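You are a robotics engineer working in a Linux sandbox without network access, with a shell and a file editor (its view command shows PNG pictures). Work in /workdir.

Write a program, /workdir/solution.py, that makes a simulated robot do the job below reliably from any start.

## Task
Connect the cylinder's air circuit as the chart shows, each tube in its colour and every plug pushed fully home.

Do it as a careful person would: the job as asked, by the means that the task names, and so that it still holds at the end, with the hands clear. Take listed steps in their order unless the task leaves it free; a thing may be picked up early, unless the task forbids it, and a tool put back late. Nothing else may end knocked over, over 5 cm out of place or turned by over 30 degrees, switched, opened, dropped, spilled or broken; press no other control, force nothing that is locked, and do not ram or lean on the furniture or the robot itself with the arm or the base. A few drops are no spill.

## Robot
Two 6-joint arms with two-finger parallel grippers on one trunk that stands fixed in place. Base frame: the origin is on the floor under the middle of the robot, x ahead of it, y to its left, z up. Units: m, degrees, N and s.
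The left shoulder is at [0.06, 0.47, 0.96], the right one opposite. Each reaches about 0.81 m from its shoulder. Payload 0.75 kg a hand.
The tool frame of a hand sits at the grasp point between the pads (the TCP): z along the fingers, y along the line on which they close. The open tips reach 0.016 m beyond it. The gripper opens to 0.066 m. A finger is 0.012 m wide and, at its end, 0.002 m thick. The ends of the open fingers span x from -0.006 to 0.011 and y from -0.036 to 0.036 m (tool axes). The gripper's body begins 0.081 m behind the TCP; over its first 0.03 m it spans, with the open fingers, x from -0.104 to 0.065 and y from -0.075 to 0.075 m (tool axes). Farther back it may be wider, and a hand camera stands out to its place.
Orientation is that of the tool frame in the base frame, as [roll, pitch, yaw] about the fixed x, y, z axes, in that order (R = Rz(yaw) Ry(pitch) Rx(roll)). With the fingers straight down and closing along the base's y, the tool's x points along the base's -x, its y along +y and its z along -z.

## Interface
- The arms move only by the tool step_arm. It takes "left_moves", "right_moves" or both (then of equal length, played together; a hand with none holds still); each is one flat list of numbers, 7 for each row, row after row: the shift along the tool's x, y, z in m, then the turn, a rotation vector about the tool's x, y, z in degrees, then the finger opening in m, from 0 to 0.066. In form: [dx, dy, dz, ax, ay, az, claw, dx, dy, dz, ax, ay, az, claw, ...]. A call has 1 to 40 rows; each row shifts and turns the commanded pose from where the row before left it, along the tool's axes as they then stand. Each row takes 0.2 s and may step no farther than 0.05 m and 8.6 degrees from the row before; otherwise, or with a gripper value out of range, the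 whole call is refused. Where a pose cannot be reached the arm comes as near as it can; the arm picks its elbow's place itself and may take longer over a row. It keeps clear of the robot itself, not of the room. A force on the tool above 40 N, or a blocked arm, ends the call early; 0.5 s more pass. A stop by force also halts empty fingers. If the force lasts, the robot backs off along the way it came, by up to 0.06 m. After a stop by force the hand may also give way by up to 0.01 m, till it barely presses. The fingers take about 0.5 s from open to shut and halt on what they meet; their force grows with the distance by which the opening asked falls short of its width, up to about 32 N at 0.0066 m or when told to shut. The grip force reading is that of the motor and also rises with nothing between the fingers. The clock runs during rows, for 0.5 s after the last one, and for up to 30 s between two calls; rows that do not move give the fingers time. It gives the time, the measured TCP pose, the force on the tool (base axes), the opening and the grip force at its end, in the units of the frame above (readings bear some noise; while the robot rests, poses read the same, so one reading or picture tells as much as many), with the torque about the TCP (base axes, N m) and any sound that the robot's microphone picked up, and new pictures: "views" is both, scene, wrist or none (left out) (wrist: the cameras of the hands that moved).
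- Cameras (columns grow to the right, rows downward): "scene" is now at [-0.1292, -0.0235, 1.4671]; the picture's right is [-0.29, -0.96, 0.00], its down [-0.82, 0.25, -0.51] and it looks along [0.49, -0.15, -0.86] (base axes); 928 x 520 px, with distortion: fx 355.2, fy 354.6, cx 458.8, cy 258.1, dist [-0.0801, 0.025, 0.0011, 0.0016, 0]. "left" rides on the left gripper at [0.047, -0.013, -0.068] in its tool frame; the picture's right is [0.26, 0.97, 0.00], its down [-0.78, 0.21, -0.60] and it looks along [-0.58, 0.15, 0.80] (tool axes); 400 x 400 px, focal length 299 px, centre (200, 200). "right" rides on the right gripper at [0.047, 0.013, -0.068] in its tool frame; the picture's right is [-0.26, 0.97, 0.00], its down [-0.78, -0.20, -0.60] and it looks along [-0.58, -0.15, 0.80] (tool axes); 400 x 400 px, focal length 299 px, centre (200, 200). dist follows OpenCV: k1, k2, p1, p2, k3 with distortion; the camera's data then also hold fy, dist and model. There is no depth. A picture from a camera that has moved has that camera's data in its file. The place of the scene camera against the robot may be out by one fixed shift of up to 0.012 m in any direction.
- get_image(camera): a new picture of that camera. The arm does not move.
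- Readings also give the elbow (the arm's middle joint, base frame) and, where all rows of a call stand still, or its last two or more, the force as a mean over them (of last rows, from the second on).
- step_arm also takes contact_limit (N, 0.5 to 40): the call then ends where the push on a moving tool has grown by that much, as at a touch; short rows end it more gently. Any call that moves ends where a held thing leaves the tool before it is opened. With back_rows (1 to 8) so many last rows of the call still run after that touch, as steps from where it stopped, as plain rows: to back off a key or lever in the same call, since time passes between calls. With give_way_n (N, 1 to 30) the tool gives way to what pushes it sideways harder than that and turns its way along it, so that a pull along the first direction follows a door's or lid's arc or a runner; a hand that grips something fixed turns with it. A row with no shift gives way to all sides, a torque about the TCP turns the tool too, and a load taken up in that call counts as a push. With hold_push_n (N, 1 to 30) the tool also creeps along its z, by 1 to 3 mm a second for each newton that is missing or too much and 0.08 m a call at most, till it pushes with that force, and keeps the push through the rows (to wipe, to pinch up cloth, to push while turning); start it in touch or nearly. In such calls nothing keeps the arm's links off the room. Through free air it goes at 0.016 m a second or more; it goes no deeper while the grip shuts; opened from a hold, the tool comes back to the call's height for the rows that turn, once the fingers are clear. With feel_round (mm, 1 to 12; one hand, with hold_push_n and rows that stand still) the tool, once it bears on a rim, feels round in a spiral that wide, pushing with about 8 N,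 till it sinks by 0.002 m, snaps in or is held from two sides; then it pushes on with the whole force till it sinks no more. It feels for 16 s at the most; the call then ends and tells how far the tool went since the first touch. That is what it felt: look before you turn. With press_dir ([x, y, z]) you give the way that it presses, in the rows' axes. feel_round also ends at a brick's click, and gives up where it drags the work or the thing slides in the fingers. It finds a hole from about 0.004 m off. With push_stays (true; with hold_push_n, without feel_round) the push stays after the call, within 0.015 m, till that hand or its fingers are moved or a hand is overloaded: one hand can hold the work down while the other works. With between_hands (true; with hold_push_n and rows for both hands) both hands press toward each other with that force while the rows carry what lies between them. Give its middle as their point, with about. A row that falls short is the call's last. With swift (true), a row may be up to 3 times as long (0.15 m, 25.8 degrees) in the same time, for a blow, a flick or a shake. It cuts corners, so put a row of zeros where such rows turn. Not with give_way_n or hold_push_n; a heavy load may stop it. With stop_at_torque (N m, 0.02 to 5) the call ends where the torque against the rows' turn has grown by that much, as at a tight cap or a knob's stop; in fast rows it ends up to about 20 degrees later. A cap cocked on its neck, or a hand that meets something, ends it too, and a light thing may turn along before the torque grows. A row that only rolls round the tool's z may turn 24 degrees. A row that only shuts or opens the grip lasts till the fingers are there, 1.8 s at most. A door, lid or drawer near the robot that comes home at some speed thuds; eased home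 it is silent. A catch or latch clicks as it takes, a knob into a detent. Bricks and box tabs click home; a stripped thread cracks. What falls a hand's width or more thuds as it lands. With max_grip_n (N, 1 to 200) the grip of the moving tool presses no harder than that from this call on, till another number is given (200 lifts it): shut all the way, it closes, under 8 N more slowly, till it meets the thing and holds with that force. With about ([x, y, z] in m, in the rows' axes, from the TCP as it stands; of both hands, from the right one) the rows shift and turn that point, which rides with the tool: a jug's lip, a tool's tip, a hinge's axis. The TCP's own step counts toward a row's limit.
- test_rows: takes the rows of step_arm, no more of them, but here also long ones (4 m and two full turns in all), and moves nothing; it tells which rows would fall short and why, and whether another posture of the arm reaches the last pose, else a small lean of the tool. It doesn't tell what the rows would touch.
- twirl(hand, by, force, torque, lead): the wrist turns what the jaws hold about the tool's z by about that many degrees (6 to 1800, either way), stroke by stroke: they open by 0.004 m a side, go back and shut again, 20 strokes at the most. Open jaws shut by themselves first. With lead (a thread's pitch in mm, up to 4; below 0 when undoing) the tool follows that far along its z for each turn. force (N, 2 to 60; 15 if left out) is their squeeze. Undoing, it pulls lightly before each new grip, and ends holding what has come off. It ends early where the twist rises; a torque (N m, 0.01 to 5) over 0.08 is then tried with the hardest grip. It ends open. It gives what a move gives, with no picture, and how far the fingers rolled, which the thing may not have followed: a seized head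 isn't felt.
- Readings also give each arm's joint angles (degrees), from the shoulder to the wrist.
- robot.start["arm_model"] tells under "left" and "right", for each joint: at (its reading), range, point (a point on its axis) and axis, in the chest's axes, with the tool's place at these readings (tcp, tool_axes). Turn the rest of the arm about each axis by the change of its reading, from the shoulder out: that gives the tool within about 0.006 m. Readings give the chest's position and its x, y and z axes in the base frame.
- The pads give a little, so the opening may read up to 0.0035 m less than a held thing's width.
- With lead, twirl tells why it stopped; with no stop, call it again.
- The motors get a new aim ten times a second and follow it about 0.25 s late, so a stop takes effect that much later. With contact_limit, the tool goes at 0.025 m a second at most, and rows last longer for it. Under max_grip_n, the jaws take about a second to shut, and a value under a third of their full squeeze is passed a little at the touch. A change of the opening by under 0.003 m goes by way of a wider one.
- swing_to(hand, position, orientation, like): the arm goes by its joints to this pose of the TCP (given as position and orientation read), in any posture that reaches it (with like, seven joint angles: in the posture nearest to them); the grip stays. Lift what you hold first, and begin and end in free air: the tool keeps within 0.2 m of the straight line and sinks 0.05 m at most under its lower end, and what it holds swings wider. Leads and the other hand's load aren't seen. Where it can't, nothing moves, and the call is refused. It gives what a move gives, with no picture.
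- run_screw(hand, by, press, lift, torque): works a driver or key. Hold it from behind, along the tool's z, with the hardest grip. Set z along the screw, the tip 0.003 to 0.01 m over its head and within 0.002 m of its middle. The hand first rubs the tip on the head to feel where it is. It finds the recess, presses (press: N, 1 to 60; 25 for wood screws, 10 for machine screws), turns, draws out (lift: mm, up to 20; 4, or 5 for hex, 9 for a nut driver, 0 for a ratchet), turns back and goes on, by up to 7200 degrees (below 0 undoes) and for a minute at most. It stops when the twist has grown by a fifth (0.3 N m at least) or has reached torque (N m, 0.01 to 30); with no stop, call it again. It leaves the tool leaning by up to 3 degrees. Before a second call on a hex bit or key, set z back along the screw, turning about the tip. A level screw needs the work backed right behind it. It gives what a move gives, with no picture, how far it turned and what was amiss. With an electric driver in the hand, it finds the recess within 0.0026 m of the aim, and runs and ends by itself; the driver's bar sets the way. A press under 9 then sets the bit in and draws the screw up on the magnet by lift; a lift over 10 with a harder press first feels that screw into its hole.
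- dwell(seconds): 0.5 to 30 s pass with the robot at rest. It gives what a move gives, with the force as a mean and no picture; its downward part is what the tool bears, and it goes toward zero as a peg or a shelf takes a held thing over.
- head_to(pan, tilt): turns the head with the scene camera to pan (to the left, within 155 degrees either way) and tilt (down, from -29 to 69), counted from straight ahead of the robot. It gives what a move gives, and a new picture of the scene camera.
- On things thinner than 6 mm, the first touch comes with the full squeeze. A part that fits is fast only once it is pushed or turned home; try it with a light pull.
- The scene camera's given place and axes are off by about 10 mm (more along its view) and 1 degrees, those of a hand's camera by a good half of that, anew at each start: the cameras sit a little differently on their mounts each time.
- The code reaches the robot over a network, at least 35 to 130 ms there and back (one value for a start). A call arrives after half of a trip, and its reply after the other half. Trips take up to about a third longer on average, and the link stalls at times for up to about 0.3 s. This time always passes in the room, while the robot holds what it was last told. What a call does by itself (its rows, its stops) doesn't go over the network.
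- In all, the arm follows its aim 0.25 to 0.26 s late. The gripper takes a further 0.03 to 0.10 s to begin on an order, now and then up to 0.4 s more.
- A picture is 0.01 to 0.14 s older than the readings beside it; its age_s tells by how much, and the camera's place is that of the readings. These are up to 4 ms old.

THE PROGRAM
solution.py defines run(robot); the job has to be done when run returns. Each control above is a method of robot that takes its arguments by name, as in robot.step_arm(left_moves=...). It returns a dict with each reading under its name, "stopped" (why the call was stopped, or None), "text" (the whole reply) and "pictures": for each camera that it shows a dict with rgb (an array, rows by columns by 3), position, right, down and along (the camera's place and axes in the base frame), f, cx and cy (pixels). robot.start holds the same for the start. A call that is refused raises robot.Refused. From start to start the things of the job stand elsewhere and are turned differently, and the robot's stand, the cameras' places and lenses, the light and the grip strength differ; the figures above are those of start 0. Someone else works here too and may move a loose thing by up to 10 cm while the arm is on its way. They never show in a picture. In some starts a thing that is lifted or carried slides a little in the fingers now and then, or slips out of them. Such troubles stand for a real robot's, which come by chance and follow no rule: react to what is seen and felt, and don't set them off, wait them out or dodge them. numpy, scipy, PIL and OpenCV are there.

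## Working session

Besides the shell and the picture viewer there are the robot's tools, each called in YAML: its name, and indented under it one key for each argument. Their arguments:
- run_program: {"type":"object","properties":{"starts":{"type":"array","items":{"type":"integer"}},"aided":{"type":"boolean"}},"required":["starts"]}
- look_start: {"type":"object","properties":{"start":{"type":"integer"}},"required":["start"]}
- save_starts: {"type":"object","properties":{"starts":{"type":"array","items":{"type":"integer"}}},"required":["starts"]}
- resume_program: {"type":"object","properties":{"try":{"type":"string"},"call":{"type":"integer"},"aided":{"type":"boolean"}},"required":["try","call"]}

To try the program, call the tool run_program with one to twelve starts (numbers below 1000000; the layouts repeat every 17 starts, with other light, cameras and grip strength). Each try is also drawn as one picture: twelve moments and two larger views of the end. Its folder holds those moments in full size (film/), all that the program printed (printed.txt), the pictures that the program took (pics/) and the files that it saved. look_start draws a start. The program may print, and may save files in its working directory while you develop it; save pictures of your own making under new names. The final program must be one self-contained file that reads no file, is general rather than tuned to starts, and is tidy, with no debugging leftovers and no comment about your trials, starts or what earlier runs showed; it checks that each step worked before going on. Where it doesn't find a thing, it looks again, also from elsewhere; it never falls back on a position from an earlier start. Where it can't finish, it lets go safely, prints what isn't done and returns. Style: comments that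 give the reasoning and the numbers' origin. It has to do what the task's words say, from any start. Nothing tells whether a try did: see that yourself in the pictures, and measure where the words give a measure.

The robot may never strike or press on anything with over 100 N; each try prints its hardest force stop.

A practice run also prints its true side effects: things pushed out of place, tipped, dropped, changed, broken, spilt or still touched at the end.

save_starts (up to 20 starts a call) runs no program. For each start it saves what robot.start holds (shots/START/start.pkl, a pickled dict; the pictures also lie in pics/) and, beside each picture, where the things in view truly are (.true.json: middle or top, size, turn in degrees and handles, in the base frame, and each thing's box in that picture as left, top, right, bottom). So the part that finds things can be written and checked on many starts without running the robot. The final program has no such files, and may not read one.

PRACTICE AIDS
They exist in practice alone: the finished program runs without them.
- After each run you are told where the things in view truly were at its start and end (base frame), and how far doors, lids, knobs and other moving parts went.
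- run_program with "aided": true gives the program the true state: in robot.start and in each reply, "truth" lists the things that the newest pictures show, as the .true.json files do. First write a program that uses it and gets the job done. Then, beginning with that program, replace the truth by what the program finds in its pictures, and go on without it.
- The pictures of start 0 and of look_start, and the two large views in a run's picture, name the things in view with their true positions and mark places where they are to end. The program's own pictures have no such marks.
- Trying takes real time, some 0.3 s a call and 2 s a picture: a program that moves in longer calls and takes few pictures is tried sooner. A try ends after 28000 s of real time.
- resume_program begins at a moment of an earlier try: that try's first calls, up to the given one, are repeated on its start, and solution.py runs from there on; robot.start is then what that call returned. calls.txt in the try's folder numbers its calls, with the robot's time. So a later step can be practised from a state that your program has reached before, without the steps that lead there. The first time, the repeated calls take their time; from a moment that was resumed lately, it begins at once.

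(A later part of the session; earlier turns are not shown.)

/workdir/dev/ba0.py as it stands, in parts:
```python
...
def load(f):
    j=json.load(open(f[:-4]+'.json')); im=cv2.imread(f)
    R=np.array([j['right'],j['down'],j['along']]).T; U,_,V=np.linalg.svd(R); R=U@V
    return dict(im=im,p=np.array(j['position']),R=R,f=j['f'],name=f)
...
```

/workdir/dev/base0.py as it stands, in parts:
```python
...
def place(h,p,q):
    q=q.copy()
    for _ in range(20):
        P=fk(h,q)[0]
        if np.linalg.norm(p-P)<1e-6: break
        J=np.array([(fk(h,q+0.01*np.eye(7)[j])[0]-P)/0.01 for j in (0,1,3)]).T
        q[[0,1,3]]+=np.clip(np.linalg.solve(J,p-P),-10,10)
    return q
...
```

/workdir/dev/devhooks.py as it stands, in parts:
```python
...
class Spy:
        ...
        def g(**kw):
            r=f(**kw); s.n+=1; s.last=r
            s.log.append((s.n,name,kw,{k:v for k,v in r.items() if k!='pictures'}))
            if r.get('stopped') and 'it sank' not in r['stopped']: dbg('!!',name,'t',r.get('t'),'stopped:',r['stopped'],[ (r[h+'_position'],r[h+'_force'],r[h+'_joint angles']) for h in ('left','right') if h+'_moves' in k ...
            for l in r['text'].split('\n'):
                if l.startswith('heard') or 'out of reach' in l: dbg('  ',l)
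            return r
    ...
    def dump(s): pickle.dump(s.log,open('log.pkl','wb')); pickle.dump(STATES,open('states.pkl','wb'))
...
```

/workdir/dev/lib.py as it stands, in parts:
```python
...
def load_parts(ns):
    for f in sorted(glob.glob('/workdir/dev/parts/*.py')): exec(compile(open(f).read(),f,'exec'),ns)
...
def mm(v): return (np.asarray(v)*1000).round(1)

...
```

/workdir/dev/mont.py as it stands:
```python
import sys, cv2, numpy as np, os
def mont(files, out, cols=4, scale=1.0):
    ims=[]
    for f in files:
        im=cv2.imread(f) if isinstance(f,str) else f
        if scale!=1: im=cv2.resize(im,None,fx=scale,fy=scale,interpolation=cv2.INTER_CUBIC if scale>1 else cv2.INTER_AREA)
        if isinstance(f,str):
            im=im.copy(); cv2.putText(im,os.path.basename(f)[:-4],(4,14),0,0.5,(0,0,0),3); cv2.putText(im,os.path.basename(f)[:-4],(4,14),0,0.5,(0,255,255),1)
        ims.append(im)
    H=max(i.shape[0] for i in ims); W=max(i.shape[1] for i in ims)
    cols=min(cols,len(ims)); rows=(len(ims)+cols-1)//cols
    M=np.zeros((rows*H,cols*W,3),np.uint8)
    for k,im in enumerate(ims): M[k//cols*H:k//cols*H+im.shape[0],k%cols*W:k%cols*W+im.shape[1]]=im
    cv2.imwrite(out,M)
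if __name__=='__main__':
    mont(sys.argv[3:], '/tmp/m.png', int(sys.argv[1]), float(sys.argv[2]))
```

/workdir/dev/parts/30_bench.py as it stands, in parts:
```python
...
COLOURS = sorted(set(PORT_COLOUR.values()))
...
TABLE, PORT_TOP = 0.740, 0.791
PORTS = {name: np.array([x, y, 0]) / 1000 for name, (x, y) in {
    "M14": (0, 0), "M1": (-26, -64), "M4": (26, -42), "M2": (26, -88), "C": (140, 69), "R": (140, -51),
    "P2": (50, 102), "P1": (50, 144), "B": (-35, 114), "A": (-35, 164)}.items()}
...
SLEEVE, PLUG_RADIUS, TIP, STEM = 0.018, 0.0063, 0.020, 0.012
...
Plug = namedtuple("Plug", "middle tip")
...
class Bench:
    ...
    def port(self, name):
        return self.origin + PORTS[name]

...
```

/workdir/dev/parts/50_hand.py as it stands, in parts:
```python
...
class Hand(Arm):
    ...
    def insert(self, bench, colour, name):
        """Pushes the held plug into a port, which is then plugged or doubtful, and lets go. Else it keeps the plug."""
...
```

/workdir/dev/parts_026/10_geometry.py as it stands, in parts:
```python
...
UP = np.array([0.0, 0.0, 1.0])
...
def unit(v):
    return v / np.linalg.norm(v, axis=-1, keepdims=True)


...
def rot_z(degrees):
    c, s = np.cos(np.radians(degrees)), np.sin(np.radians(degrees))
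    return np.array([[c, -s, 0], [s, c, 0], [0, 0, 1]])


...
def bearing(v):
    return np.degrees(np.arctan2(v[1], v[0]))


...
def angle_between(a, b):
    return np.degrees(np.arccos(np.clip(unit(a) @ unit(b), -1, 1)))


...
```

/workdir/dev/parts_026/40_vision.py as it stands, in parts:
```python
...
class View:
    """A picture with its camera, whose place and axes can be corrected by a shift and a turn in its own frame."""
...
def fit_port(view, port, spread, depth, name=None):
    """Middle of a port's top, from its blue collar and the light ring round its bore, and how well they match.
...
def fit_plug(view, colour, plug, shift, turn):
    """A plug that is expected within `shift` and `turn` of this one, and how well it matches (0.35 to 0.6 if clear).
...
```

run_program:
  starts: [120,122,123,125,127,129,114,108]
  aided: true

```text
start 120: the program ran to its end; ended at 759 s after 463 calls; force stops 0; side effects: none; picture: runs/027_start120/film.png
truly, at the start (base frame, m): blue air tube middle [0.417, 0.315, 0.743]; blue tube plug middle [0.346, 0.229, 0.746], turned -26.0 degrees; blue tube plug middle [0.392, 0.206, 0.746], turned -26.0 degrees; blue air tube middle [0.665, -0.395, 0.743]; blue tube plug middle [0.656, -0.283, 0.746], turned -9.0 degrees; blue tube plug middle [0.707, -0.291, 0.746], turned -9.0 degrees; yellow air tube middle [0.574, -0.368, 0.743]; yellow tube plug middle [0.494, -0.289, 0.746], turned 32.0 degrees; yellow tube plug middle [0.538, -0.262, 0.746], turned 32.0 degrees; red air tube middle [0.662, 0.316, 0.743]; red tube plug middle [0.605, 0.22, 0.746], turned -17.0 degrees; red tube plug middle [0.655, 0.204, 0.746], turned -17.0 degrees; red air tube middle [0.511, 0.36, 0.743]; red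 tube plug middle [0.497, 0.249, 0.746], turned 6.0 degrees; red tube plug middle [0.549, 0.255, 0.746], turned 6.0 degrees
truly, at the end (base frame, m): blue air tube middle [0.533, 0.111, 0.805]; blue tube plug middle [0.531, 0.07, 0.799], turned 140.0 degrees; blue tube plug middle [0.446, 0.09, 0.799], turned -151.0 degrees; blue air tube middle [0.488, -0.08, 0.832]; blue tube plug middle [0.455, -0.138, 0.799], turned 61.0 degrees; blue tube plug middle [0.446, 0.04, 0.799], turned 26.0 degrees; yellow air tube middle [0.557, -0.036, 0.816]; yellow tube plug middle [0.531, 0.028, 0.799], turned 129.0 degrees; yellow tube plug middle [0.481, -0.074, 0.799], turned 97.0 degrees; red air tube middle [0.582, -0.053, 0.806]; red tube plug middle [0.621, -0.005, 0.799], turned 176.0 degrees; red tube plug middle [0.507, -0.116, 0.799], turned 170.0 degrees; red air tube middle [0.549, -0.139, 0.801]; red tube plug middle [0.507, -0.162, 0.799], turned -79.0 degrees; red tube plug middle [0.621, -0.125, 0.799], turned 53.0 degrees

start 122: the program ran to its end; ended at 712 s after 434 calls; force stops 0; side effects: none; picture: runs/027_start122/film.png
truly, at the start (base frame, m): blue air tube middle [0.389, 0.521, 0.744]; blue tube plug middle [0.353, 0.415, 0.746], turned -5.0 degrees; blue tube plug middle [0.405, 0.41, 0.746], turned -5.0 degrees; blue air tube middle [0.609, -0.223, 0.743]; blue tube plug middle [0.548, -0.128, 0.746], turned 20.0 degrees; blue tube plug middle [0.597, -0.111, 0.746], turned 20.0 degrees; yellow air tube middle [0.438, -0.229, 0.743]; yellow tube plug middle [0.362, -0.147, 0.746], turned 29.0 degrees; yellow tube plug middle [0.407, -0.121, 0.746], turned 29.0 degrees; red air tube middle [0.601, 0.501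, 0.743]; red tube plug middle [0.551, 0.4, 0.746], turned -13.0 degrees; red tube plug middle [0.602, 0.388, 0.746], turned -13.0 degrees; red air tube middle [0.406, 0.452, 0.743]; red tube plug middle [0.373, 0.344, 0.746], turned -4.0 degrees; red tube plug middle [0.425, 0.341, 0.746], turned -4.0 degrees
truly, at the end (base frame, m): blue air tube middle [0.487, 0.26, 0.808]; blue tube plug middle [0.481, 0.22, 0.799], turned 155.0 degrees; blue tube plug middle [0.396, 0.24, 0.8], turned -127.0 degrees; blue air tube middle [0.44, 0.074, 0.834]; blue tube plug middle [0.405, 0.012, 0.799], turned 66.0 degrees; blue tube plug middle [0.396, 0.19, 0.799], turned 44.0 degrees; yellow air tube middle [0.442, 0.148, 0.81]; yellow tube plug middle [0.431, 0.076, 0.799], turned -32.0 degrees; yellow tube plug middle [0.481, 0.178, 0.799], turned 158.0 degrees; red air tube middle [0.545, 0.099, 0.816]; red tube plug middle [0.571, 0.145, 0.799], turned 162.0 degrees; red tube plug middle [0.457, 0.034, 0.799], turned 158.0 degrees; red air tube middle [0.514, 0.002, 0.807]; red tube plug middle [0.571, 0.025, 0.799], turned 142.0 degrees; red tube plug middle [0.457, -0.012, 0.799], turned 77.0 degrees

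start 123: the program ran to its end; ended at 726 s after 426 calls; force stops 0; side effects: none; picture: runs/027_start123/film.png
truly, at the start (base frame, m): blue air tube middle [0.35, 0.413, 0.743]; blue tube plug middle [0.284, 0.323, 0.746], turned -23.0 degrees; blue tube plug middle [0.332, 0.303, 0.746], turned -23.0 degrees; blue air tube middle [0.639, -0.286, 0.743]; blue tube plug middle [0.614, -0.177, 0.746], turned -1.0 degrees; blue tube plug middle [0.666, -0.178, 0.746], turned -1.0 degrees; yellow air tube middle [0.49, -0.309, 0.743]; yellow tube plug middle [0.431, -0.214, 0.746], turned 18.0 degrees; yellow tube plug middle [0.48, -0.197, 0.746], turned 18.0 degrees; red air tube middle [0.547, 0.444, 0.743]; red tube plug middle [0.537, 0.332, 0.746], turned 8.0 degrees; red tube plug middle [0.588, 0.339, 0.746], turned 8.0 degrees; red air tube middle [0.469, 0.426, 0.743]; red tube plug middle [0.429, 0.321, 0.746], turned -8.0 degrees; red tube plug middle [0.481, 0.314, 0.746], turned -8.0 degrees
truly, at the end (base frame, m): blue air tube middle [0.471, 0.218, 0.799]; blue tube plug middle [0.481, 0.17, 0.8], turned 169.0 degrees; blue tube plug middle [0.396, 0.19, 0.8], turned -127.0 degrees; blue air tube middle [0.442, 0.025, 0.833]; blue tube plug middle [0.405, -0.038, 0.799], turned 67.0 degrees; blue tube plug middle [0.396, 0.14, 0.799], turned 35.0 degrees; yellow air tube middle [0.454, 0.047, 0.821]; yellow tube plug middle [0.431, 0.026, 0.799], turned 96.0 degrees; yellow tube plug middle [0.481, 0.128, 0.799], turned 81.0 degrees; red air tube middle [0.533, 0.053, 0.808]; red tube plug middle [0.571, 0.095, 0.799], turned 173.0 degrees; red tube plug middle [0.457, -0.016, 0.799], turned 171.0 degrees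; red air tube middle [0.528, -0.036, 0.806]; red tube plug middle [0.571, -0.025, 0.799], turned 37.0 degrees; red tube plug middle [0.457, -0.062, 0.799], turned 122.0 degrees

start 125: the program ran to its end; ended at 990 s after 519 calls; force stops 0; side effects: none; picture: runs/027_start125/film.png
truly, at the start (base frame, m): blue air tube middle [0.346, 0.346, 0.744]; blue tube plug middle [0.295, 0.247, 0.746], turned -15.0 degrees; blue tube plug middle [0.346, 0.233, 0.747], turned -11.0 degrees; blue air tube middle [0.53, -0.425, 0.743]; blue tube plug middle [0.488, -0.321, 0.746], turned 8.0 degrees; blue tube plug middle [0.54, -0.313, 0.746], turned 8.0 degrees; yellow air tube middle [0.39, -0.395, 0.743]; yellow tube plug middle [0.387, -0.283, 0.746], turned -12.0 degrees; yellow tube plug middle [0.438, -0.294, 0.746], turned -12.0 degrees; red air tube middle [0.481, 0.316, 0.743]; red tube plug middle [0.526, 0.213, 0.746], turned 36.0 degrees; red tube plug middle [0.567, 0.244, 0.746], turned 36.0 degrees; red air tube middle [0.387, 0.314, 0.744]; red tube plug middle [0.427, 0.206, 0.746], turned 29.0 degrees; red tube plug middle [0.466, 0.238, 0.746], turned 30.0 degrees
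truly, at the end (base frame, m): blue air tube middle [0.369, -0.048, 0.816]; blue tube plug middle [0.355, -0.138, 0.799], turned -104.0 degrees; blue tube plug middle [0.346, 0.04, 0.799], turned 166.0 degrees; blue air tube middle [0.37, 0.097, 0.8]; blue tube plug middle [0.346, 0.09, 0.8], turned -66.0 degrees; blue tube plug middle [0.431, 0.07, 0.799], turned 179.0 degrees; yellow air tube middle [0.443, -0.012, 0.808]; yellow tube plug middle [0.381, -0.074, 0.8], turned 97.0 degrees; yellow tube plug middle [0.431, 0.028, 0.799], turned 34.0 degrees; red air tube middle [0.464, -0.063, 0.803]; red tube plug middle [0.521, -0.005, 0.799], turned 164.0 degrees; red tube plug middle [0.407, -0.116, 0.799], turned 148.0 degrees; red air tube middle [0.499, -0.168, 0.809]; red tube plug middle [0.521, -0.125, 0.799], turned 117.0 degrees; red tube plug middle [0.407, -0.162, 0.8], turned 74.0 degrees

start 127: the program ran to its end; ended at 802 s after 467 calls; force stops 2, the hardest at 40 N; side effects: none; picture: runs/027_start127/film.png
truly, at the start (base frame, m): blue air tube middle [0.341, 0.418, 0.743]; blue tube plug middle [0.303, 0.312, 0.746], turned -6.0 degrees; blue tube plug middle [0.355, 0.307, 0.746], turned -6.0 degrees; blue air tube middle [0.458, -0.356, 0.743]; blue tube plug middle [0.474, -0.245, 0.746], turned -22.0 degrees; blue tube plug middle [0.522, -0.264, 0.746], turned -22.0 degrees; yellow air tube middle [0.376, -0.33, 0.743]; yellow tube plug middle [0.346, -0.222, 0.746], turned 2.0 degrees; yellow tube plug middle [0.398, -0.22, 0.746], turned 2.0 degrees; red air tube middle [0.615, 0.333, 0.743]; red tube plug middle [0.555, 0.242, 0.746], turned -24.0 degrees; red tube plug middle [0.603, 0.221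, 0.746], turned -24.0 degrees; red air tube middle [0.476, 0.375, 0.743]; red tube plug middle [0.425, 0.275, 0.746], turned -14.0 degrees; red tube plug middle [0.475, 0.263, 0.746], turned -14.0 degrees; circuit chart middle [0.741, 0.112, 0.873], turned -91.0 degrees
truly, at the end (base frame, m): blue air tube middle [0.407, 0.165, 0.799]; blue tube plug middle [0.431, 0.12, 0.8], turned 163.0 degrees; blue tube plug middle [0.345, 0.14, 0.799], turned -152.0 degrees; blue air tube middle [0.383, -0.016, 0.833]; blue tube plug middle [0.355, -0.088, 0.799], turned 84.0 degrees; blue tube plug middle [0.346, 0.09, 0.799], turned 98.0 degrees; yellow air tube middle [0.43, -0.012, 0.832]; yellow tube plug middle [0.381, -0.024, 0.799], turned 83.0 degrees; yellow tube plug middle [0.431, 0.078, 0.799], turned 22.0 degrees; red air tube middle [0.512, -0.017, 0.86]; red tube plug middle [0.521, 0.045, 0.799], turned 167.0 degrees; red tube plug middle [0.407, -0.066, 0.799], turned -33.0 degrees; red air tube middle [0.493, -0.133, 0.796]; red tube plug middle [0.407, -0.112, 0.799], turned 75.0 degrees; red tube plug middle [0.521, -0.075, 0.799], turned 90.0 degrees

start 129: the program ran to its end; ended at 1236 s after 659 calls; force stops 0; side effects: none; picture: runs/027_start129/film.png
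truly, at the start (base frame, m): blue air tube middle [0.463, 0.429, 0.743]; blue tube plug middle [0.394, 0.341, 0.746], turned -25.0 degrees; blue tube plug middle [0.441, 0.319, 0.746], turned -25.0 degrees; blue air tube middle [0.61, -0.325, 0.743]; blue tube plug middle [0.582, -0.216, 0.746], turned 1.0 degrees; blue tube plug middle [0.634, -0.215, 0.746], turned 1.0 degrees; yellow air tube middle [0.503, -0.306, 0.743]; yellow tube plug middle [0.457, -0.204, 0.746], turned 11.0 degrees; yellow tube plug middle [0.508, -0.195, 0.746], turned 11.0 degrees; red air tube middle [0.703, 0.443, 0.743]; red tube plug middle [0.632, 0.356, 0.746], turned -26.0 degrees; red tube plug middle [0.678, 0.333, 0.746], turned -26.0 degrees; red air tube middle [0.547, 0.441, 0.743]; red tube plug middle [0.521, 0.332, 0.746], turned 0.0 degrees; red tube plug middle [0.573, 0.332, 0.746], turned 0.0 degrees
truly, at the end (base frame, m): blue air tube middle [0.544, 0.209, 0.824]; blue tube plug middle [0.531, 0.17, 0.799], turned 166.0 degrees; blue tube plug middle [0.446, 0.19, 0.8], turned -134.0 degrees; blue air tube middle [0.483, 0.024, 0.829]; blue tube plug middle [0.455, -0.038, 0.799], turned 77.0 degrees; blue tube plug middle [0.446, 0.14, 0.799], turned 47.0 degrees; yellow air tube middle [0.489, 0.096, 0.801]; yellow tube plug middle [0.48, 0.026, 0.799], turned -69.0 degrees; yellow tube plug middle [0.531, 0.128, 0.799], turned -173.0 degrees; red air tube middle [0.585, 0.033, 0.827]; red tube plug middle [0.621, 0.095, 0.799], turned -158.0 degrees; red tube plug middle [0.507, -0.016, 0.799], turned 136.0 degrees; red air tube middle [0.556, -0.046, 0.805]; red tube plug middle [0.507, -0.062, 0.799], turned -62.0 degrees; red tube plug middle [0.621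, -0.025, 0.799], turned 57.0 degrees

start 114: the program ran to its end; ended at 961 s after 544 calls; force stops 0; side effects: none; picture: runs/027_start114/film.png
truly, at the start (base frame, m): blue air tube middle [0.266, 0.315, 0.743]; blue tube plug middle [0.292, 0.206, 0.746], turned 27.0 degrees; blue tube plug middle [0.338, 0.229, 0.746], turned 27.0 degrees; blue air tube middle [0.455, -0.367, 0.743]; blue tube plug middle [0.472, -0.256, 0.746], turned -22.0 degrees; blue tube plug middle [0.52, -0.276, 0.746], turned -22.0 degrees; yellow air tube middle [0.263, -0.383, 0.743]; yellow tube plug middle [0.271, -0.271, 0.746], turned -17.0 degrees; yellow tube plug middle [0.321, -0.286, 0.746], turned -17.0 degrees; red air tube middle [0.528, 0.34, 0.743]; red tube plug middle [0.488, 0.236, 0.746], turned -8.0 degrees; red tube plug middle [0.539, 0.229, 0.746], turned -8.0 degrees; red air tube middle [0.42, 0.312, 0.743]; red tube plug middle [0.395, 0.203, 0.746], turned 0.0 degrees; red tube plug middle [0.447, 0.203, 0.746], turned 0.0 degrees; circuit chart middle [0.705, -0.016, 0.873], turned -84.0 degrees
truly, at the end (base frame, m): blue air tube middle [0.425, 0.12, 0.806]; blue tube plug middle [0.346, 0.09, 0.799], turned 82.0 degrees; blue tube plug middle [0.431, 0.07, 0.799], turned 159.0 degrees; blue air tube middle [0.355, -0.076, 0.811]; blue tube plug middle [0.346, 0.04, 0.799], turned 135.0 degrees; blue tube plug middle [0.355, -0.137, 0.799], turned 88.0 degrees; yellow air tube middle [0.425, -0.065, 0.84]; yellow tube plug middle [0.431, 0.028, 0.799], turned 72.0 degrees; yellow tube plug middle [0.381, -0.073, 0.799], turned 94.0 degrees; red air tube middle [0.482, -0.065, 0.804]; red tube plug middle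 [0.521, -0.005, 0.799], turned 171.0 degrees; red tube plug middle [0.407, -0.116, 0.799], turned 147.0 degrees; red air tube middle [0.501, -0.182, 0.797]; red tube plug middle [0.407, -0.162, 0.799], turned 85.0 degrees; red tube plug middle [0.521, -0.125, 0.799], turned -9.0 degrees

start 108: the program ran to its end; ended at 1077 s after 608 calls; force stops 0; side effects: none; picture: runs/027_start108/film.png
truly, at the start (base frame, m): blue air tube middle [0.346, 0.346, 0.744]; blue tube plug middle [0.295, 0.247, 0.746], turned -15.0 degrees; blue tube plug middle [0.346, 0.233, 0.747], turned -11.0 degrees; blue air tube middle [0.53, -0.425, 0.743]; blue tube plug middle [0.488, -0.321, 0.746], turned 8.0 degrees; blue tube plug middle [0.54, -0.313, 0.746], turned 8.0 degrees; yellow air tube middle [0.39, -0.395, 0.743]; yellow tube plug middle [0.387, -0.283, 0.746], turned -12.0 degrees; yellow tube plug middle [0.438, -0.294, 0.746], turned -12.0 degrees; red air tube middle [0.481, 0.316, 0.743]; red tube plug middle [0.526, 0.213, 0.746], turned 36.0 degrees; red tube plug middle [0.567, 0.244, 0.746], turned 36.0 degrees; red air tube middle [0.387, 0.314, 0.744]; red tube plug middle [0.427, 0.206, 0.746], turned 29.0 degrees; red tube plug middle [0.466, 0.238, 0.746], turned 31.0 degrees; circuit chart middle [0.734, -0.16, 0.873], turned -88.0 degrees
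truly, at the end (base frame, m): blue air tube middle [0.421, 0.115, 0.795]; blue tube plug middle [0.431, 0.07, 0.799], turned 161.0 degrees; blue tube plug middle [0.346, 0.09, 0.799], turned -2.0 degrees; blue air tube middle [0.39, -0.073, 0.828]; blue tube plug middle [0.355, -0.138, 0.8], turned 81.0 degrees; blue tube plug middle [0.346, 0.04, 0.799], turned 44.0 degrees; yellow air tube middle [0.419, -0.037, 0.829]; yellow tube plug middle [0.381, -0.073, 0.799], turned 95.0 degrees; yellow tube plug middle [0.431, 0.028, 0.799], turned 30.0 degrees; red air tube middle [0.476, -0.049, 0.801]; red tube plug middle [0.521, -0.005, 0.8], turned 126.0 degrees; red tube plug middle [0.407, -0.116, 0.799], turned 155.0 degrees; red air tube middle [0.458, -0.14, 0.797]; red tube plug middle [0.407, -0.162, 0.799], turned -103.0 degrees; red tube plug middle [0.521, -0.125, 0.799], turned 85.0 degrees
```

```bash
cd /workdir; grep -c MOVE runs/027*/dbg.txt; grep -n '!!\|missed\|put down\|RECHECK' runs/027*/dbg.txt | cut -c1-330; cat > dev/truth.py <<'E'
import sys,glob,pickle; sys.path.insert(0,'/workdir/dev')
from lib import *
ns={}; load_parts(ns); globals().update({k:v for k,v in ns.items() if not k.startswith('__')})
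ns['dbg']=lambda *a:None; ns['dbg_pic']=lambda *a:None; ns['mm']=mm
np.set_printoptions(precision=1,suppress=True,linewidth=200)
def view_of(s):
    p=dict(s['pic']); p['rgb']=cv2.imdecode(p.pop('png'),1); v=View(p)
    axes=v.axes@s['camera'][1].T; place=v.place-axes@s['camera'][0]
    v.place=place+s['tilt'].T@(v.place+v.axes@s['shift']-place); v.axes=s['tilt'].T@v.axes
    return v,place,s['tilt'].T@axes
def attempts(*runs):
    out=[]
    for d in sorted(sum((glob.glob('/workdir/runs/%s_start*'%a) for a in runs),[])):
        S=pickle.load(open(d+'/states.pkl','rb')); m14=None
        seat=[s for s in S if s['tag']=='seated' and s['snapped']]
        def plug(s,near):
            c=[t for t in s['truth'] if t['name'].endswith('tube plug')]
            return min(c,key=lambda t:np.linalg.norm(np.array(t['centre'])-near)) if c else None
        name=None; o=[]
        for s in S:
            name=s.get('name',name); s['name']=name
            if s['tag']=='seated' and s['snapped']:
                t=plug(s,s['port']); o.append(np.array(t['centre'])-PORTS[name])
        m14=np.median(o,0); m14=np.mean([x for x in o if np.linalg.norm(x-m14)<0.002],0); m14[2]=PORT_TOP
        looks=[]
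        for i,s in enumerate(S):
            if s['tag']=='port': looks.append(s); colour=s['colour']
            if s['tag']=='touch':
                P=m14+PORTS[s['name']]; t=plug(s,P+UP*0.02)
                out.append(dict(run=d.split('_start')[-1],s=s,looks=looks[-3:],P=P,true=t,colour=colour,ok=i+1<len(S) and S[i+1]['tag']=='seated' and S[i+1]['snapped'])); looks=[]
    return out
if __name__=='__main__':
  for a in attempts(*sys.argv[1:]):
    s=a['s']; v,place,axes=view_of(s); M=rot_z(bearing(axes[:,2])); tip=axes@s['held'][1]
    est=place+axes@s['held'][0]+tip*TIP-s['port']; true=np.array(a['true']['centre'])+tip*0.0198-a['P']
    a['row']=np.r_[mm(est@M),mm(true@M)]
    print(a['run'],s['n'],s['hand'][0],s['name'],'ok' if a['ok'] else '--','est',mm(est@M),'true',mm(true@M),'tilt %.0f true %d'%(angle_between(tip,-UP),min(a['true']['tilt'],180-a['true']['tilt'])),np.degrees(tip@M)[:2].round(0),'m %.2f'%min(l['match'] for l in a['looks']))
E
python3 dev/truth.py 027 > /tmp/tr.txt; grep -c . /tmp/tr.txt; grep -- ' -- ' /tmp/tr.txt; grep ' ok ' /tmp/tr.txt | head -30
```

```text
runs/027_start108/dbg.txt:13
runs/027_start114/dbg.txt:11
runs/027_start120/dbg.txt:10
runs/027_start122/dbg.txt:10
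runs/027_start123/dbg.txt:10
runs/027_start125/dbg.txt:15
runs/027_start127/dbg.txt:13
runs/027_start129/dbg.txt:14
runs/027_start108/dbg.txt:82:148   put down (array([ 50., 290.]), -115) 0.0115
runs/027_start108/dbg.txt:256:424   put down (array([ 50., 424.]), 90) 0.0115
runs/027_start108/dbg.txt:305:500   put down (array([-45.8, 407.1]), 110) 0.0115
runs/027_start114/dbg.txt:83:145   put down (array([   0., -210.]), 65) 0.0114
runs/027_start125/dbg.txt:161:274   missed, gap 0.0023
runs/027_start127/dbg.txt:23: 42 !! step_arm t 65.1 stopped: stopped in row 1 (left hand): the force on the tool passed its limit at 40 N (the readings are from after the stop); the commanded pose is now the measured one [([0.4206, 0.293, 0.7504], [0.3, -1.1, 0.8], [13.7, 34.7, 0.0, 109.0, 38.0, 44.6, 57.3])]
runs/027_start127/dbg.txt:24: 42   missed, gap 0.0203
runs/027_start127/dbg.txt:34: 56 !! step_arm t 92.1 stopped: stopped in row 1 (left hand): the force on the tool passed its limit at 40 N (the readings are from after the stop); the commanded pose is now the measured one [([0.4725, 0.2807, 0.7497], [0.8, -1.1, 2.8], [13.7, 41.3, 0.0, 95.0, 34.1, 50.6, 63.9])]
runs/027_start127/dbg.txt:112:194   put down (array([140., 349.]), 90) 0.0046
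runs/027_start129/dbg.txt:113:177   put down (array([ -74.5, -231. ]), -155) 0.0115
runs/027_start129/dbg.txt:146:228   missed, gap 0.0115
runs/027_start129/dbg.txt:294:457   put down (array([ 98.6, 377.7]), 95) 0.0122
runs/027_start129/dbg.txt:303:478   put down (array([ 50., 382.]), 90) 0.0115
106
108 363 l A -- est [-0.5 -0.9 -1.6] true [-6.1 -2.3  1.2] tilt 1 true 4 [ 0. -0.] m 0.38
108 377 l A -- est [ 4.5  2.  -1.9] true [-0.7 -0.5 -0.7] tilt 5 true 8 [5. 3.] m 0.24
108 396 l A -- est [-0.6 -0.3  0.2] true [-5.8  1.3  1.4] tilt 7 true 5 [7. 3.] m 0.18
108 414 l A -- est [ 0.9  0.1 -1. ] true [-8.1 -0.5  1.2] tilt 3 true 4 [-2. -2.] m 0.16
108 462 l A -- est [ 0.   0.4 -1.3] true [-6.2 -1.5  1.3] tilt 5 true 7 [5. 2.] m 0.33
108 478 l A -- est [ 0.7  1.8 -0.6] true [-5.5  0.4  1.3] tilt 6 true 7 [5. 2.] m 0.34
108 496 l A -- est [ 0.8  2.7 -2.2] true [-4.8  1.9  1.2] tilt 4 true 5 [4. 1.] m 0.17
114 90 r R -- est [2.5 1.  0.1] true [2.3 1.8 1.2] tilt 1 true 6 [ 1. -0.] m 0.31
114 107 r R -- est [ 0.4 -1.5  2. ] true [ 0.7 -3.1  2.2] tilt 0 true 5 [-0.  0.] m 0.42
114 124 r R -- est [ 3.2  0.7 -0.1] true [4.5 1.3 1.2] tilt 1 true 6 [ 1. -0.] m 0.32
114 141 r R -- est [ 1.3 -2.8  1.7] true [ 1.7 -3.9  1.2] tilt 1 true 6 [ 1. -0.] m 0.38
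114 250 l C -- est [ 0.8 -1.9 -0.1] true [-1.  -2.1  1.2] tilt 1 true 2 [1. 0.] m 0.50
114 483 r M1 -- est [ 2.5  1.  -0.2] true [3.3 2.1 1.2] tilt 0 true 6 [ 0. -0.] m 0.46
120 95 r R -- est [2.4 0.1 2.9] true [ 4.  -0.7  2.2] tilt 2 true 2 [-2.  0.] m 0.00
120 116 r R -- est [ 0.5 -1.1  0.4] true [ 0.9 -4.5  1.2] tilt 0 true 1 [-0. -0.] m 0.00
122 262 l M14 -- est [ 2.3 -0.3  0.4] true [-4.1 -1.9  0.3] tilt 5 true 0 [5. 1.] m 0.39
123 261 r P2 -- est [ 2.7  1.4 -0.2] true [2.7 1.2 0.2] tilt 1 true 6 [-1.  0.] m 0.53
125 383 l A -- est [ 0.4 -0.3 -2. ] true [-5.8 -1.4  1.2] tilt 1 true 4 [ 1. -0.] m 0.45
127 230 l M4 -- est [ 1.  -0.6  6. ] true [-3.6  6.8  1.2] tilt 4 true 4 [-3.  0.] m 0.08
129 121 r M2 -- est [ 3.5 -0.8  0.3] true [ 0.7 -0.2  0.2] tilt 2 true 7 [ 0. -2.] m 0.22
129 144 r M2 -- est [ 2.8  0.5 -0.4] true [-0.3  0.8  0.2] tilt 2 true 4 [-2.  1.] m 0.30
129 165 r M2 -- est [ 3.9 -1.3  1.7] true [ 1.3 -1.9  0.2] tilt 4 true 5 [2. 4.] m 0.20
129 391 l M14 -- est [ 1.2 -0.7 -1. ] true [ 1.2 -1.1  0.2] tilt 3 true 4 [-3. -1.] m 0.52
129 409 l M14 -- est [ 1.6  0.3 -1.8] true [-0.5 -1.  -0.8] tilt 0 true 2 [ 0. -0.] m 0.43
129 428 l M14 -- est [ 2.   0.3 -1.5] true [-0.2 -0.8 -0.8] tilt 3 true 3 [-3. -0.] m 0.31
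129 447 l M14 -- est [ 1.6  0.4 -1. ] true [-0.7 -0.4 -0.8] tilt 2 true 3 [-2. -1.] m 0.23
108 88 r R ok est [3.1 0.5 0.5] true [0.7 0.8 1.2] tilt 2 true 4 [ 2. -0.] m 0.38
108 121 r M2 ok est [ 2.3  1.8 -0.9] true [-1.4  2.3  0.2] tilt 0 true 3 [-0.  0.] m 0.38
108 183 l C ok est [1.3 0.7 0.6] true [-1.7  1.2  0.3] tilt 6 true 7 [6. 1.] m 0.19
108 215 l M4 ok est [-0.4 -2.  -1. ] true [-3.8 -2.3  1.2] tilt 0 true 5 [-0.  0.] m 0.36
108 248 r M14 ok est [ 2.8 -0.4 -1.4] true [-0.6 -0.9 -0.7] tilt 6 true 8 [ 6. -2.] m 0.39
108 284 r P2 ok est [ 1.7  0.4 -0.9] true [-7.1  2.3  1.2] tilt 3 true 11 [ 3. -0.] m 0.34
108 323 l P1 ok est [ 1.3 -0.6  0.6] true [-4.4 -1.9  2.3] tilt 4 true 6 [4. 1.] m 0.34
108 532 l A ok est [ 0.1 -0.4 -4.1] true [-1.1 -0.9 -2.8] tilt 3 true 2 [-3. -1.] m 0.31
108 565 r M1 ok est [ 1.4 -1.  -1.2] true [-1.8 -0.9  0.2] tilt 1 true 2 [0. 1.] m 0.37
108 597 r B ok est [ 2.9  0.5 -1. ] true [-1.2  0.8  0.2] tilt 2 true 3 [2. 0.] m 0.35
114 177 r R ok est [1.9 0.5 0.1] true [1.6 1.2 0.2] tilt 1 true 6 [1. 0.] m 0.40
114 210 r M2 ok est [ 1.3  0.8 -2.4] true [ 1.   0.9 -2.8] tilt 3 true 4 [ 3. -0.] m 0.18
114 266 l C ok est [-1.8  1.6 -2. ] true [-3.   1.7  1.2] tilt 2 true 6 [2. 0.] m 0.53
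114 299 l M4 ok est [ 2.6  0.9 -3.3] true [ 0.5  0.1 -2.8] tilt 0 true 1 [ 0. -0.] m 0.45
114 336 r M14 ok est [ 2.5 -0.2  1.1] true [0.4 1.1 2.2] tilt 0 true 2 [0. 0.] m 0.49
114 369 r P2 ok est [1.4 0.2 0.2] true [0.3 0.7 0.3] tilt 4 true 5 [ 4. -1.] m 0.49
114 405 l P1 ok est [ 1.1  0.5 -1.8] true [-1.2 -0.3  0.2] tilt 2 true 2 [1. 1.] m 0.50
114 441 l A ok est [ 1.9 -0.5  0.3] true [-0.9 -2.1  1.2] tilt 1 true 3 [1. 0.] m 0.45
114 500 r M1 ok est [ 1.9  1.1 -0.9] true [ 0.1  1.  -0.8] tilt 0 true 3 [-0.  0.] m 0.45
114 532 r B ok est [ 0.7  0.6 -1.6] true [-2.1  1.7  1.2] tilt 0 true 2 [ 0. -0.] m 0.52
120 131 r R ok est [3.2 2.  1.8] true [3.6 1.1 0.2] tilt 0 true 2 [ 0. -0.] m 0.00
120 171 r M2 ok est [ 1.2 -1.  -1.3] true [-1.1 -1.8  0.2] tilt 0 true 2 [-0. -0.] m 0.51
120 208 l C ok est [-1.6 -0.3 -1.1] true [-5.   0.2  1.3] tilt 4 true 6 [4. 1.] m 0.47
120 243 l M4 ok est [ 0.   0.5 -2.6] true [-3.   0.1  0.2] tilt 3 true 4 [-2. -1.] m 0.39
120 280 r M14 ok est [1.8 1.2 0.4] true [-1.1  1.4  1.2] tilt 1 true 3 [ 0. -0.] m 0.48
120 314 r P2 ok est [2.  0.5 0.6] true [ 2.4 -0.3  0.2] tilt 3 true 5 [ 3. -0.] m 0.13
120 349 l P1 ok est [ 0.8  0.  -0.9] true [-4.7  0.1  1.2] tilt 3 true 1 [-3. -1.] m 0.47
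120 381 l A ok est [-0.6 -1.1 -1.7] true [-6.2 -2.3  1.2] tilt 0 true 3 [ 0. -0.] m 0.44
120 419 r M1 ok est [ 3.1 -0.4  3.1] true [ 1.6 -0.2  4.2] tilt 0 true 2 [ 0. -0.] m 0.55
120 453 r B ok est [ 1.9 -1.9  0.1] true [-0.2 -2.4  0.2] tilt 1 true 4 [ 1. -0.] m 0.60
```

```bash
cd /workdir; cat > /tmp/s4.py <<'E'
import sys; sys.path.insert(0,'/workdir/dev'); from truth import *
A=attempts('027')
for a in A:
    s=a['s']; v,place,axes=view_of(s); M=rot_z(bearing(axes[:,2])); tip=axes@s['held'][1]
    a['est']=mm((place+axes@s['held'][0]+tip*TIP-s['port'])@M); a['tru']=mm((np.array(a['true']['centre'])+tip*0.0198-a['P'])@M)
    # new fit in the touch picture
    plug,m=fit_plug(v,a['colour'],Plug(place+axes@s['held'][0],tip),0.002,4); port,pm=fit_port(v,s['port'],0.002,0.0002,s['name'])
    T=plug.middle+plug.tip*TIP; ray=T-v.place; on=v.place+ray*(port[2]-v.place[2])/ray[2]
    a['vis']=mm((T-port)@M); a['plane']=mm((on-port)@M); a['pm']=pm; a['el']=np.degrees(np.arcsin(-unit(ray)[2])); a['dtip']=np.degrees((plug.tip-tip)@M); a['dmid']=mm((plug.middle-place-axes@s['held'][0])@M); a['dport']=mm((port-s['port'])@M)
    a['tru2']=mm((np.array(a['true']['centre'])+plug.tip*0.0198-a['P'])@M); a['tilt2']=angle_between(plug.tip,-UP); a['tt']=min(a['true']['tilt'],180-a['true']['tilt']); a['tilt1']=angle_between(tip,-UP)
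pickle.dump(A,open('/tmp/A.pkl','wb'))
for h in('left','right'):
    for run in sorted({a['run'] for a in A}):
        S=[a for a in A if a['s']['hand']==h and a['run']==run]; g=lambda k:np.array([a[k] for a in S])
        print(h,run,len(S),'true-est',np.median(g('tru')-g('est'),0),(g('tru')-g('est')).std(0),'true-plane',np.median(g('tru2')-g('plane'),0)[:2],(g('tru2')-g('plane')).std(0)[:2],'dport',np.median(g('dport'),0),'dmid',np.median(g('dmid'),0),'dtip',np.median(g('dtip'),0)[:2],'el %.0f'%g('el').mean(),mm(S[-1]['s']['shift']))
E
python3 /tmp/s4.py; sed -n 15,36p runs/027_start127/dbg.txt | cut -c1-150
```

```text
left 108 11 true-est [-5.6 -0.8  1.9] [1.9 1.1 0.9] true-plane [-4.4 -1.1] [16.  3.] dport [ 0.  -0.4 -0.5] dmid [-0.2  0.  -0.2] dtip [-1.3 -0.8] el 11 [-6.7 -3.2 -5.1]
left 114 5 true-est [-2.1 -0.8  1.3] [0.5 0.6 0.9] true-plane [-2.9  0.5] [4.1 0.5] dport [-0.4  0.9 -0.8] dmid [0.  0.1 0. ] dtip [-0.1  0.2] el 20 [-1.5  0.6 -3.9]
left 120 4 true-est [-4.5 -0.2  2.6] [1.2 0.6 0.3] true-plane [-1.9  0.2] [1.  0.4] dport [-0.1 -0.2 -0.4] dmid [-0.1 -0.1  0.1] dtip [0.9 0.1] el 21 [-2.4 -1.7  0.1]
left 122 8 true-est [-3.4 -0.9  0.8] [1.9 0.6 0.9] true-plane [-1.6 -0.2] [5.  0.7] dport [-0.1  0.4 -0.3] dmid [0.1 0.  0. ] dtip [-0.  0.] el 16 [ 1.3 -2.3 -5.3]
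left 123 4 true-est [-4.2 -1.1  1.8] [0.5 0.4 0.3] true-plane [-5.1 -1. ] [4.  0.8] dport [ 0.   0.  -0.3] dmid [0.2 0.  0.1] dtip [0.7 0. ] el 18 [-1.   0.5 -2.8]
left 125 5 true-est [-2.4 -0.3  1.7] [1.7 0.6 1. ] true-plane [3.5 0.2] [3.9 0.9] dport [-0.1 -0.2 -0.6] dmid [0.3 0.  0. ] dtip [-0.2  0.1] el 18 [ 0.4  0.5 -1.6]
left 127 5 true-est [-2.1  0.   0.9] [1.5 3.2 2.3] true-plane [-1.4  0. ] [3.7 3.8] dport [ 0.   0.1 -0.4] dmid [-0.2  0.   0. ] dtip [-0.8 -0.1] el 18 [3.1 0.  6.6]
left 129 10 true-est [-2.2 -0.8  0.8] [1.2 0.5 0.9] true-plane [-0.7 -0.2] [2.1 0.6] dport [ 0.   0.2 -0.2] dmid [0.1 0.  0. ] dtip [0.5 0.1] el 17 [-2.1  1.6  2.7]
right 108 6 true-est [-3.5  0.3  1.1] [2.1 0.7 0.5] true-plane [-1.3  0.1] [2.7 0.9] dport [ 0.   0.  -0.2] dmid [-0.2  0.   0.1] dtip [0.2 0.3] el 17 [  4.6  -1.  -12.5]
right 114 11 true-est [-0.3  0.6  0.2] [1.2 0.9 0.9] true-plane [-3.9  0.5] [2.9 0.5] dport [-0.2 -0.3 -0.7] dmid [0.1 0.  0. ] dtip [ 0.4 -0. ] el 16 [-4.  -2.5 -6.7]
right 120 8 true-est [-0.6 -0.8  0.4] [1.5 1.1 1. ] true-plane [-1.8  0.1] [2.8 0.7] dport [0.2 0.2 0.1] dmid [0. 0. 0.] dtip [-0.   0.1] el 22 [ 1.9  2.1 13.3]
right 122 3 true-est [-1.6  1.   1.1] [1.5 0.4 0.5] true-plane [-2.2  0.7] [1.9 0.2] dport [ 0.1 -0.3  0.2] dmid [0. 0. 0.] dtip [-0.5 -0. ] el 23 [ 4.2  1.6 10.4]
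right 123 7 true-est [-2.  -0.2  1.2] [1.6 0.3 1.1] true-plane [-1.  0.] [3.6 0.3] dport [-0.1  0.2 -0.5] dmid [0. 0. 0.] dtip [-0.2 -0.1] el 20 [-1.4  0.6  0.9]
right 125 6 true-est [-2.1  0.3  1.2] [0.7 0.5 0.6] true-plane [ 0.3 -0.1] [2.  0.3] dport [-0.2  0.1 -0.3] dmid [0.  0.  0.1] dtip [-0.1 -0.1] el 19 [-5.   2.  -3.6]
right 127 6 true-est [-2.1  0.6  1.2] [1.3 0.5 0.7] true-plane [-1.4 -0.2] [3.4 0.4] dport [-0.3 -0.5 -0.2] dmid [0. 0. 0.] dtip [-0.  -0.1] el 21 [-3.   3.7  1.5]
right 129 7 true-est [-2.6  0.3  0.6] [0.7 0.5 1.1] true-plane [-1.9  0.6] [7.6 1.2] dport [ 0.1  0.3 -0.3] dmid [-0.1  0.  -0.1] dtip [-1.8  0.2] el 15 [ 3.7 -4.8 12.3]
 34 scene red 0.0 (47,305) -100; 0.0 (98,292) -100; 0.0 (180,272) -109; 0.0 (226,248) -109; 10.5 (86,479) 180; 13.5 (235,439) 40;
 34 MOVE red hand over right R 5.0 ('left', 65, False, 0, 0, 0, 0.026, 0.003) [ 47.4 305.2 -44.7] (array([  34. , -342.3]), -110)
 36   shift [ 3.  -0.   6.8] [ 3.  -0.   6.8]
 36   near 1.27 0.45 [-11.8   2.6  -9.3] yaw -100->-107 pitch 0
 36   grasp ('left', 65, False, 0, 0, 0, 0.026, 0.003)
 38   shift [3.  0.1 6.3] [ 3.  -0.   6.8]
 38   near 1.31 0.46 [-0.8 -3.9  1.5] yaw -107->-106 pitch -0
 41   down [ 0.1 -0.1  2.1] [-6.9  6.4 13.3]
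 42 !! step_arm t 65.1 stopped: stopped in row 1 (left hand): the force on the tool passed its limit at 40 N (the readings are from after the stop); t
 42   missed, gap 0.0203
 48 chart 0.43 [272. 136. -51.] 0 M14 0.00 M1 0.39 M4 0.00 M2 0.00 C 0.00 R 0.00 P2 0.01 P1 0.32 B 0.52 A 0.56
 48 scene red 0.0 (43,305) -106; 0.0 (98,292) -100; 0.0 (180,272) -109; 0.0 (228,250) -109; 12.1 (86,479) 180; 13.1 (235,439) 40;
 48 MOVE red hand over right M2 5.0 ('left', 65, False, 0, 0, 0, 0.026, 0.003) [ 98.4 292.9 -44.7] (array([ 181. , -356.5]), -60)
 50   shift [ 3.1 -0.   6.6] [ 3.  -0.   6.8]
 50   near 1.25 0.46 [-11.7   2.3  -8.8] yaw -100->-106 pitch 0
 50   grasp ('left', 65, False, 0, 0, 0, 0.026, 0.003)
 52   shift [ 3.1 -0.   6.6] [ 3.  -0.   6.8]
 52   near 1.29 0.47 [-1.4 -4.3 -1.3] yaw -106->-106 pitch -0
 55   down [1.  0.2 3.8] [-10.8   4.8  11.9]
 56 !! step_arm t 92.1 stopped: stopped in row 1 (left hand): the force on the tool passed its limit at 40 N (the readings are from after the stop); t
 58   held 0.57 gap 0.0116 ahead 4.8 deep 5.6 y -0.0 slant 63 side -1
 62   shift [-3.   3.7  1.5] [-3.   3.7  1.5]
```

```bash
cd /workdir; cat > /tmp/s5.py <<'E'
import sys; sys.path.insert(0,'/workdir/dev'); from truth import *
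A=pickle.load(open('/tmp/A.pkl','rb'))
for h in('left','right'):
    for c in COLOURS:
        S=[a for a in A if a['s']['hand']==h and a['colour']==c]; g=lambda k:np.array([a[k] for a in S])
        if S: print(h,c,len(S),'true-est',np.median(g('tru')-g('est'),0),(g('tru')-g('est')).std(0),'tilt est %.1f true %.1f'%(g('tilt1').mean(),g('tt').mean()))
t=np.array([a['tru'] for a in A]); ok=np.array([a['ok'] for a in A]); r=np.hypot(t[:,0],t[:,1])
for lo in range(0,8): m=(r>=lo)&(r<lo+1); print(lo,ok[m].sum(),m.sum(),end=' | ')
print()
for lo in range(-8,6,2): m=(t[:,0]>=lo)&(t[:,0]<lo+2); print(lo,ok[m].sum(),m.sum(),end=' | ')
print(); tt=np.array([a['tt'] for a in A])
for lo in range(0,10): m=tt==lo; print(lo,ok[m].sum(),m.sum(),end=' | ')
E
python3 /tmp/s5.py; echo; grep -E '^(1[2-7][0-9]|39[0-9]|4[0-5][0-9]) +(touch|felt|bear|pull|heard|held)' runs/027_start129/dbg.txt | grep -v held | cut -c1-110
```

```text
left blue 24 true-est [-5.2 -1.1  1.8] [1.8 0.8 0.9] tilt est 2.5 true 3.8
left red 19 true-est [-3.  -0.4  1.6] [1.3 1.9 1.7] tilt est 2.1 true 4.9
left yellow 9 true-est [-2.2 -0.7  0.7] [1.6 0.5 0.4] tilt est 1.9 true 2.1
right blue 17 true-est [-2.1  0.4  1.3] [1.1 0.5 0.7] tilt est 0.9 true 3.2
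right red 24 true-est [-1.8  0.2  0.7] [1.6 1.  0.9] tilt est 1.3 true 4.1
right yellow 13 true-est [-2.1  0.1  1. ] [2.5 0.8 1. ] tilt est 1.8 true 4.4
0 15 20 | 1 29 31 | 2 17 21 | 3 10 12 | 4 6 11 | 5 1 5 | 6 1 3 | 7 1 2 | 
-8 2 4 | -6 4 9 | -4 13 14 | -2 33 39 | 0 22 28 | 2 6 9 | 4 0 2 | 
0 0 1 | 1 7 8 | 2 18 21 | 3 20 22 | 4 12 18 | 5 6 10 | 6 9 14 | 7 4 7 | 8 3 4 | 9 0 0 | 
120   touch [ 1.4  1.1 -0.2] [-3.4 -2.5  2.8]
122   felt [ 0.3  0.5 -6.4] [-3.3 -2.7  3.3] ): it sank and bears again, or i
123   bear 9 0 [-0.1 -0.2 -0.3] [ 2.  -1.4  8.5]
124   bear 12 0 [ 0.1 -0.6 -2.3] [-4.   0.1 16.4]
125   bear 12 9 [ 2.  -0.9 -3.7] [-2.4  0.7 18.8]
126   bear 15 9 [ 4.  -0.8 -4.3] [ 0.9  0.4 18.2]
127   bear 18 9 [ 5.2 -1.  -4.7] [-4.8  0.1 22.4]
128   pull 3 0.8 [-9.3  1.3 -4.2]
129   pull 6 1.2 [ 3.7 -1.  -5.9]
130   pull 9 25.9 [ 0.3 -0.  -3.3]
143   touch [ 0.4  0.8 -0.9] [-3.2 -2.   2.2]
145   felt [ -0.2  -0.8 -11. ] [ 5.4 12.1  6.9] 
146   bear 9 0 [0.5 0.7 0. ] [-2.1  2.3  9.5]
147   bear 12 0 [ 0.3  1.2 -0.9] [-8.6 -0.1 17.1]
148   bear 12 9 [ 1.1  1.4 -1.3] [-5.1 -0.2 19.6]
149   bear 15 9 [ 2.2  1.4 -1.5] [-3.7 -0.3 20.4]
150   bear 18 9 [ 3.6  1.4 -1.7] [-8.  -0.4 24.2]
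151   pull 3 1.4 [-9.3  0.7 -4.5]
152   pull 6 1.8 [ 5.8  0.1 -4.9]
153   pull 9 28.4 [ 2.5 -0.3 -2.4]
164   touch [1.7 1.  0.9] [-3.  -2.8  4.3]
166   felt [-1.   1.  -7.4] [-2.6 -1.7  2.6] ): it sank and bears again, or i
167   bear 9 0 [ 0.   0.  -0.2] [-0.4  0.  10.3]
168   bear 12 0 [-0.3  0.6 -1.4] [ 2.1 -0.1 13.9]
169   bear 12 9 [ 2.3  0.2 -2.6] [-0.6 -0.2 16.7]
170   bear 15 9 [ 3.2  0.1 -2.9] [-5.7 -0.2 18.6]
171   bear 18 9 [ 3.1  0.1 -3.2] [-9.9  3.3 24.7]
172   pull 3 0.8 [-12.5   3.2  -1.1]
173   pull 6 1.6 [ 0.7 -1.3 -4.2]
174   pull 9 23.7 [ 2.6 -1.3 -2.9]
390   touch [ 0.7 -1.1 -1.1] [-3.3  4.1  4.6]
392   felt [ 0.2  0.2 -7.6] [-2.3  2.9  3.2] : it sank and bears again, or is
393   bear 9 0 [-0.5  0.7 -0.7] [4.  1.  7.9]
394   bear 12 0 [-0.4  0.6 -2.8] [-3.7 -1.4 16.1]
395   bear 12 9 [ 2.4  0.8 -3.8] [-6.3  0.6 20.6]
396   bear 15 9 [ 2.8  1.  -3.9] [-8.8  0.9 23.4]
397   bear 18 9 [ 3.   1.3 -4.1] [-12.   -1.4  25.7]
398   pull 3 1.0 [-12.3   0.2  -1.3]
399   pull 6 2.9 [ 6.3 -0.1 -6. ]
400   pull 9 35.3 [ 2.4 -0.8 -2.5]
408   touch [ 1.5 -0.7 -2.4] [-1.3  2.9  3.3]
410   felt [ 3.7 -2.7 -9.3] [-2.2  1.2  3.8] : it sank and bears again, or is
411   bear 9 0 [-0.4  0.1  0. ] [ 5.9 -0.1  9.3]
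412   bear 12 0 [-0.1  0.1 -0.8] [-9.   1.5 16.7]
413   bear 12 9 [ 0.7  0.4 -1.6] [-12.1  -0.2  21.2]
414   bear 15 9 [ 0.5  0.3 -2. ] [-6.3  1.  21.9]
415   bear 18 9 [ 0.8  0.5 -2.5] [-8.9  0.6 26.9]
416   pull 3 0.9 [-13.6   0.5  -3.2]
417   pull 6 2.6 [ 3.2 -0.5 -6. ]
418   pull 9 26.4 [ 3.3 -0.5 -2.6]
427   touch [ 1.4 -1.7 -1. ] [-2.   2.   4.5]
429   felt [ 2.3 -1.  -9.5] [-1.4  0.9  2.6] : it sank and bears again, or is
430   bear 9 0 [-0.1  0.3  0.1] [4.8 0.8 9.8]
431   bear 12 0 [-0.4  0.5 -0.7] [-1.8  1.  14.7]
432   bear 12 9 [ 2.7  0.7 -1.7] [-10.   -0.1  20.4]
433   bear 15 9 [ 2.7  0.8 -1.8] [-11.3  -2.2  21.3]
434   bear 18 9 [ 2.4  0.9 -2.4] [-4.6  0.6 25.1]
435   pull 3 0.9 [-14.4  -0.6  -1.5]
436   pull 6 2.2 [ 3.6  1.1 -8. ]
437   pull 9 21.1 [ 0.2 -0.5 -1.6]
446   touch [ 1.5 -0.7 -1.3] [-1.   1.9  3.5]
448   felt [ 0.8  0.3 -9.3] [ 5.5 -4.3 -4.1] : it sank and bears again, or is
449   bear 9 0 [ 0.7  0.4 -0.3] [-7.  -0.7 15.8]
450   bear 12 0 [ 0.9  0.3 -1. ] [-7.2  0.4 17.4]
451   bear 12 9 [ 2.1  0.5 -1.6] [-5.9 -0.3 18.5]
452   bear 15 9 [ 2.3  0.4 -1.8] [-7.1  0.1 21.8]
453   bear 18 9 [ 2.7  0.5 -2.1] [-8.8 -0.1 24.8]
454   pull 3 0.6 [-11.5   0.   -2.8]
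455   pull 6 1.5 [ 5.   0.2 -5.6]
456   pull 9 27.0 [ 0.4 -0.  -1.8]
```

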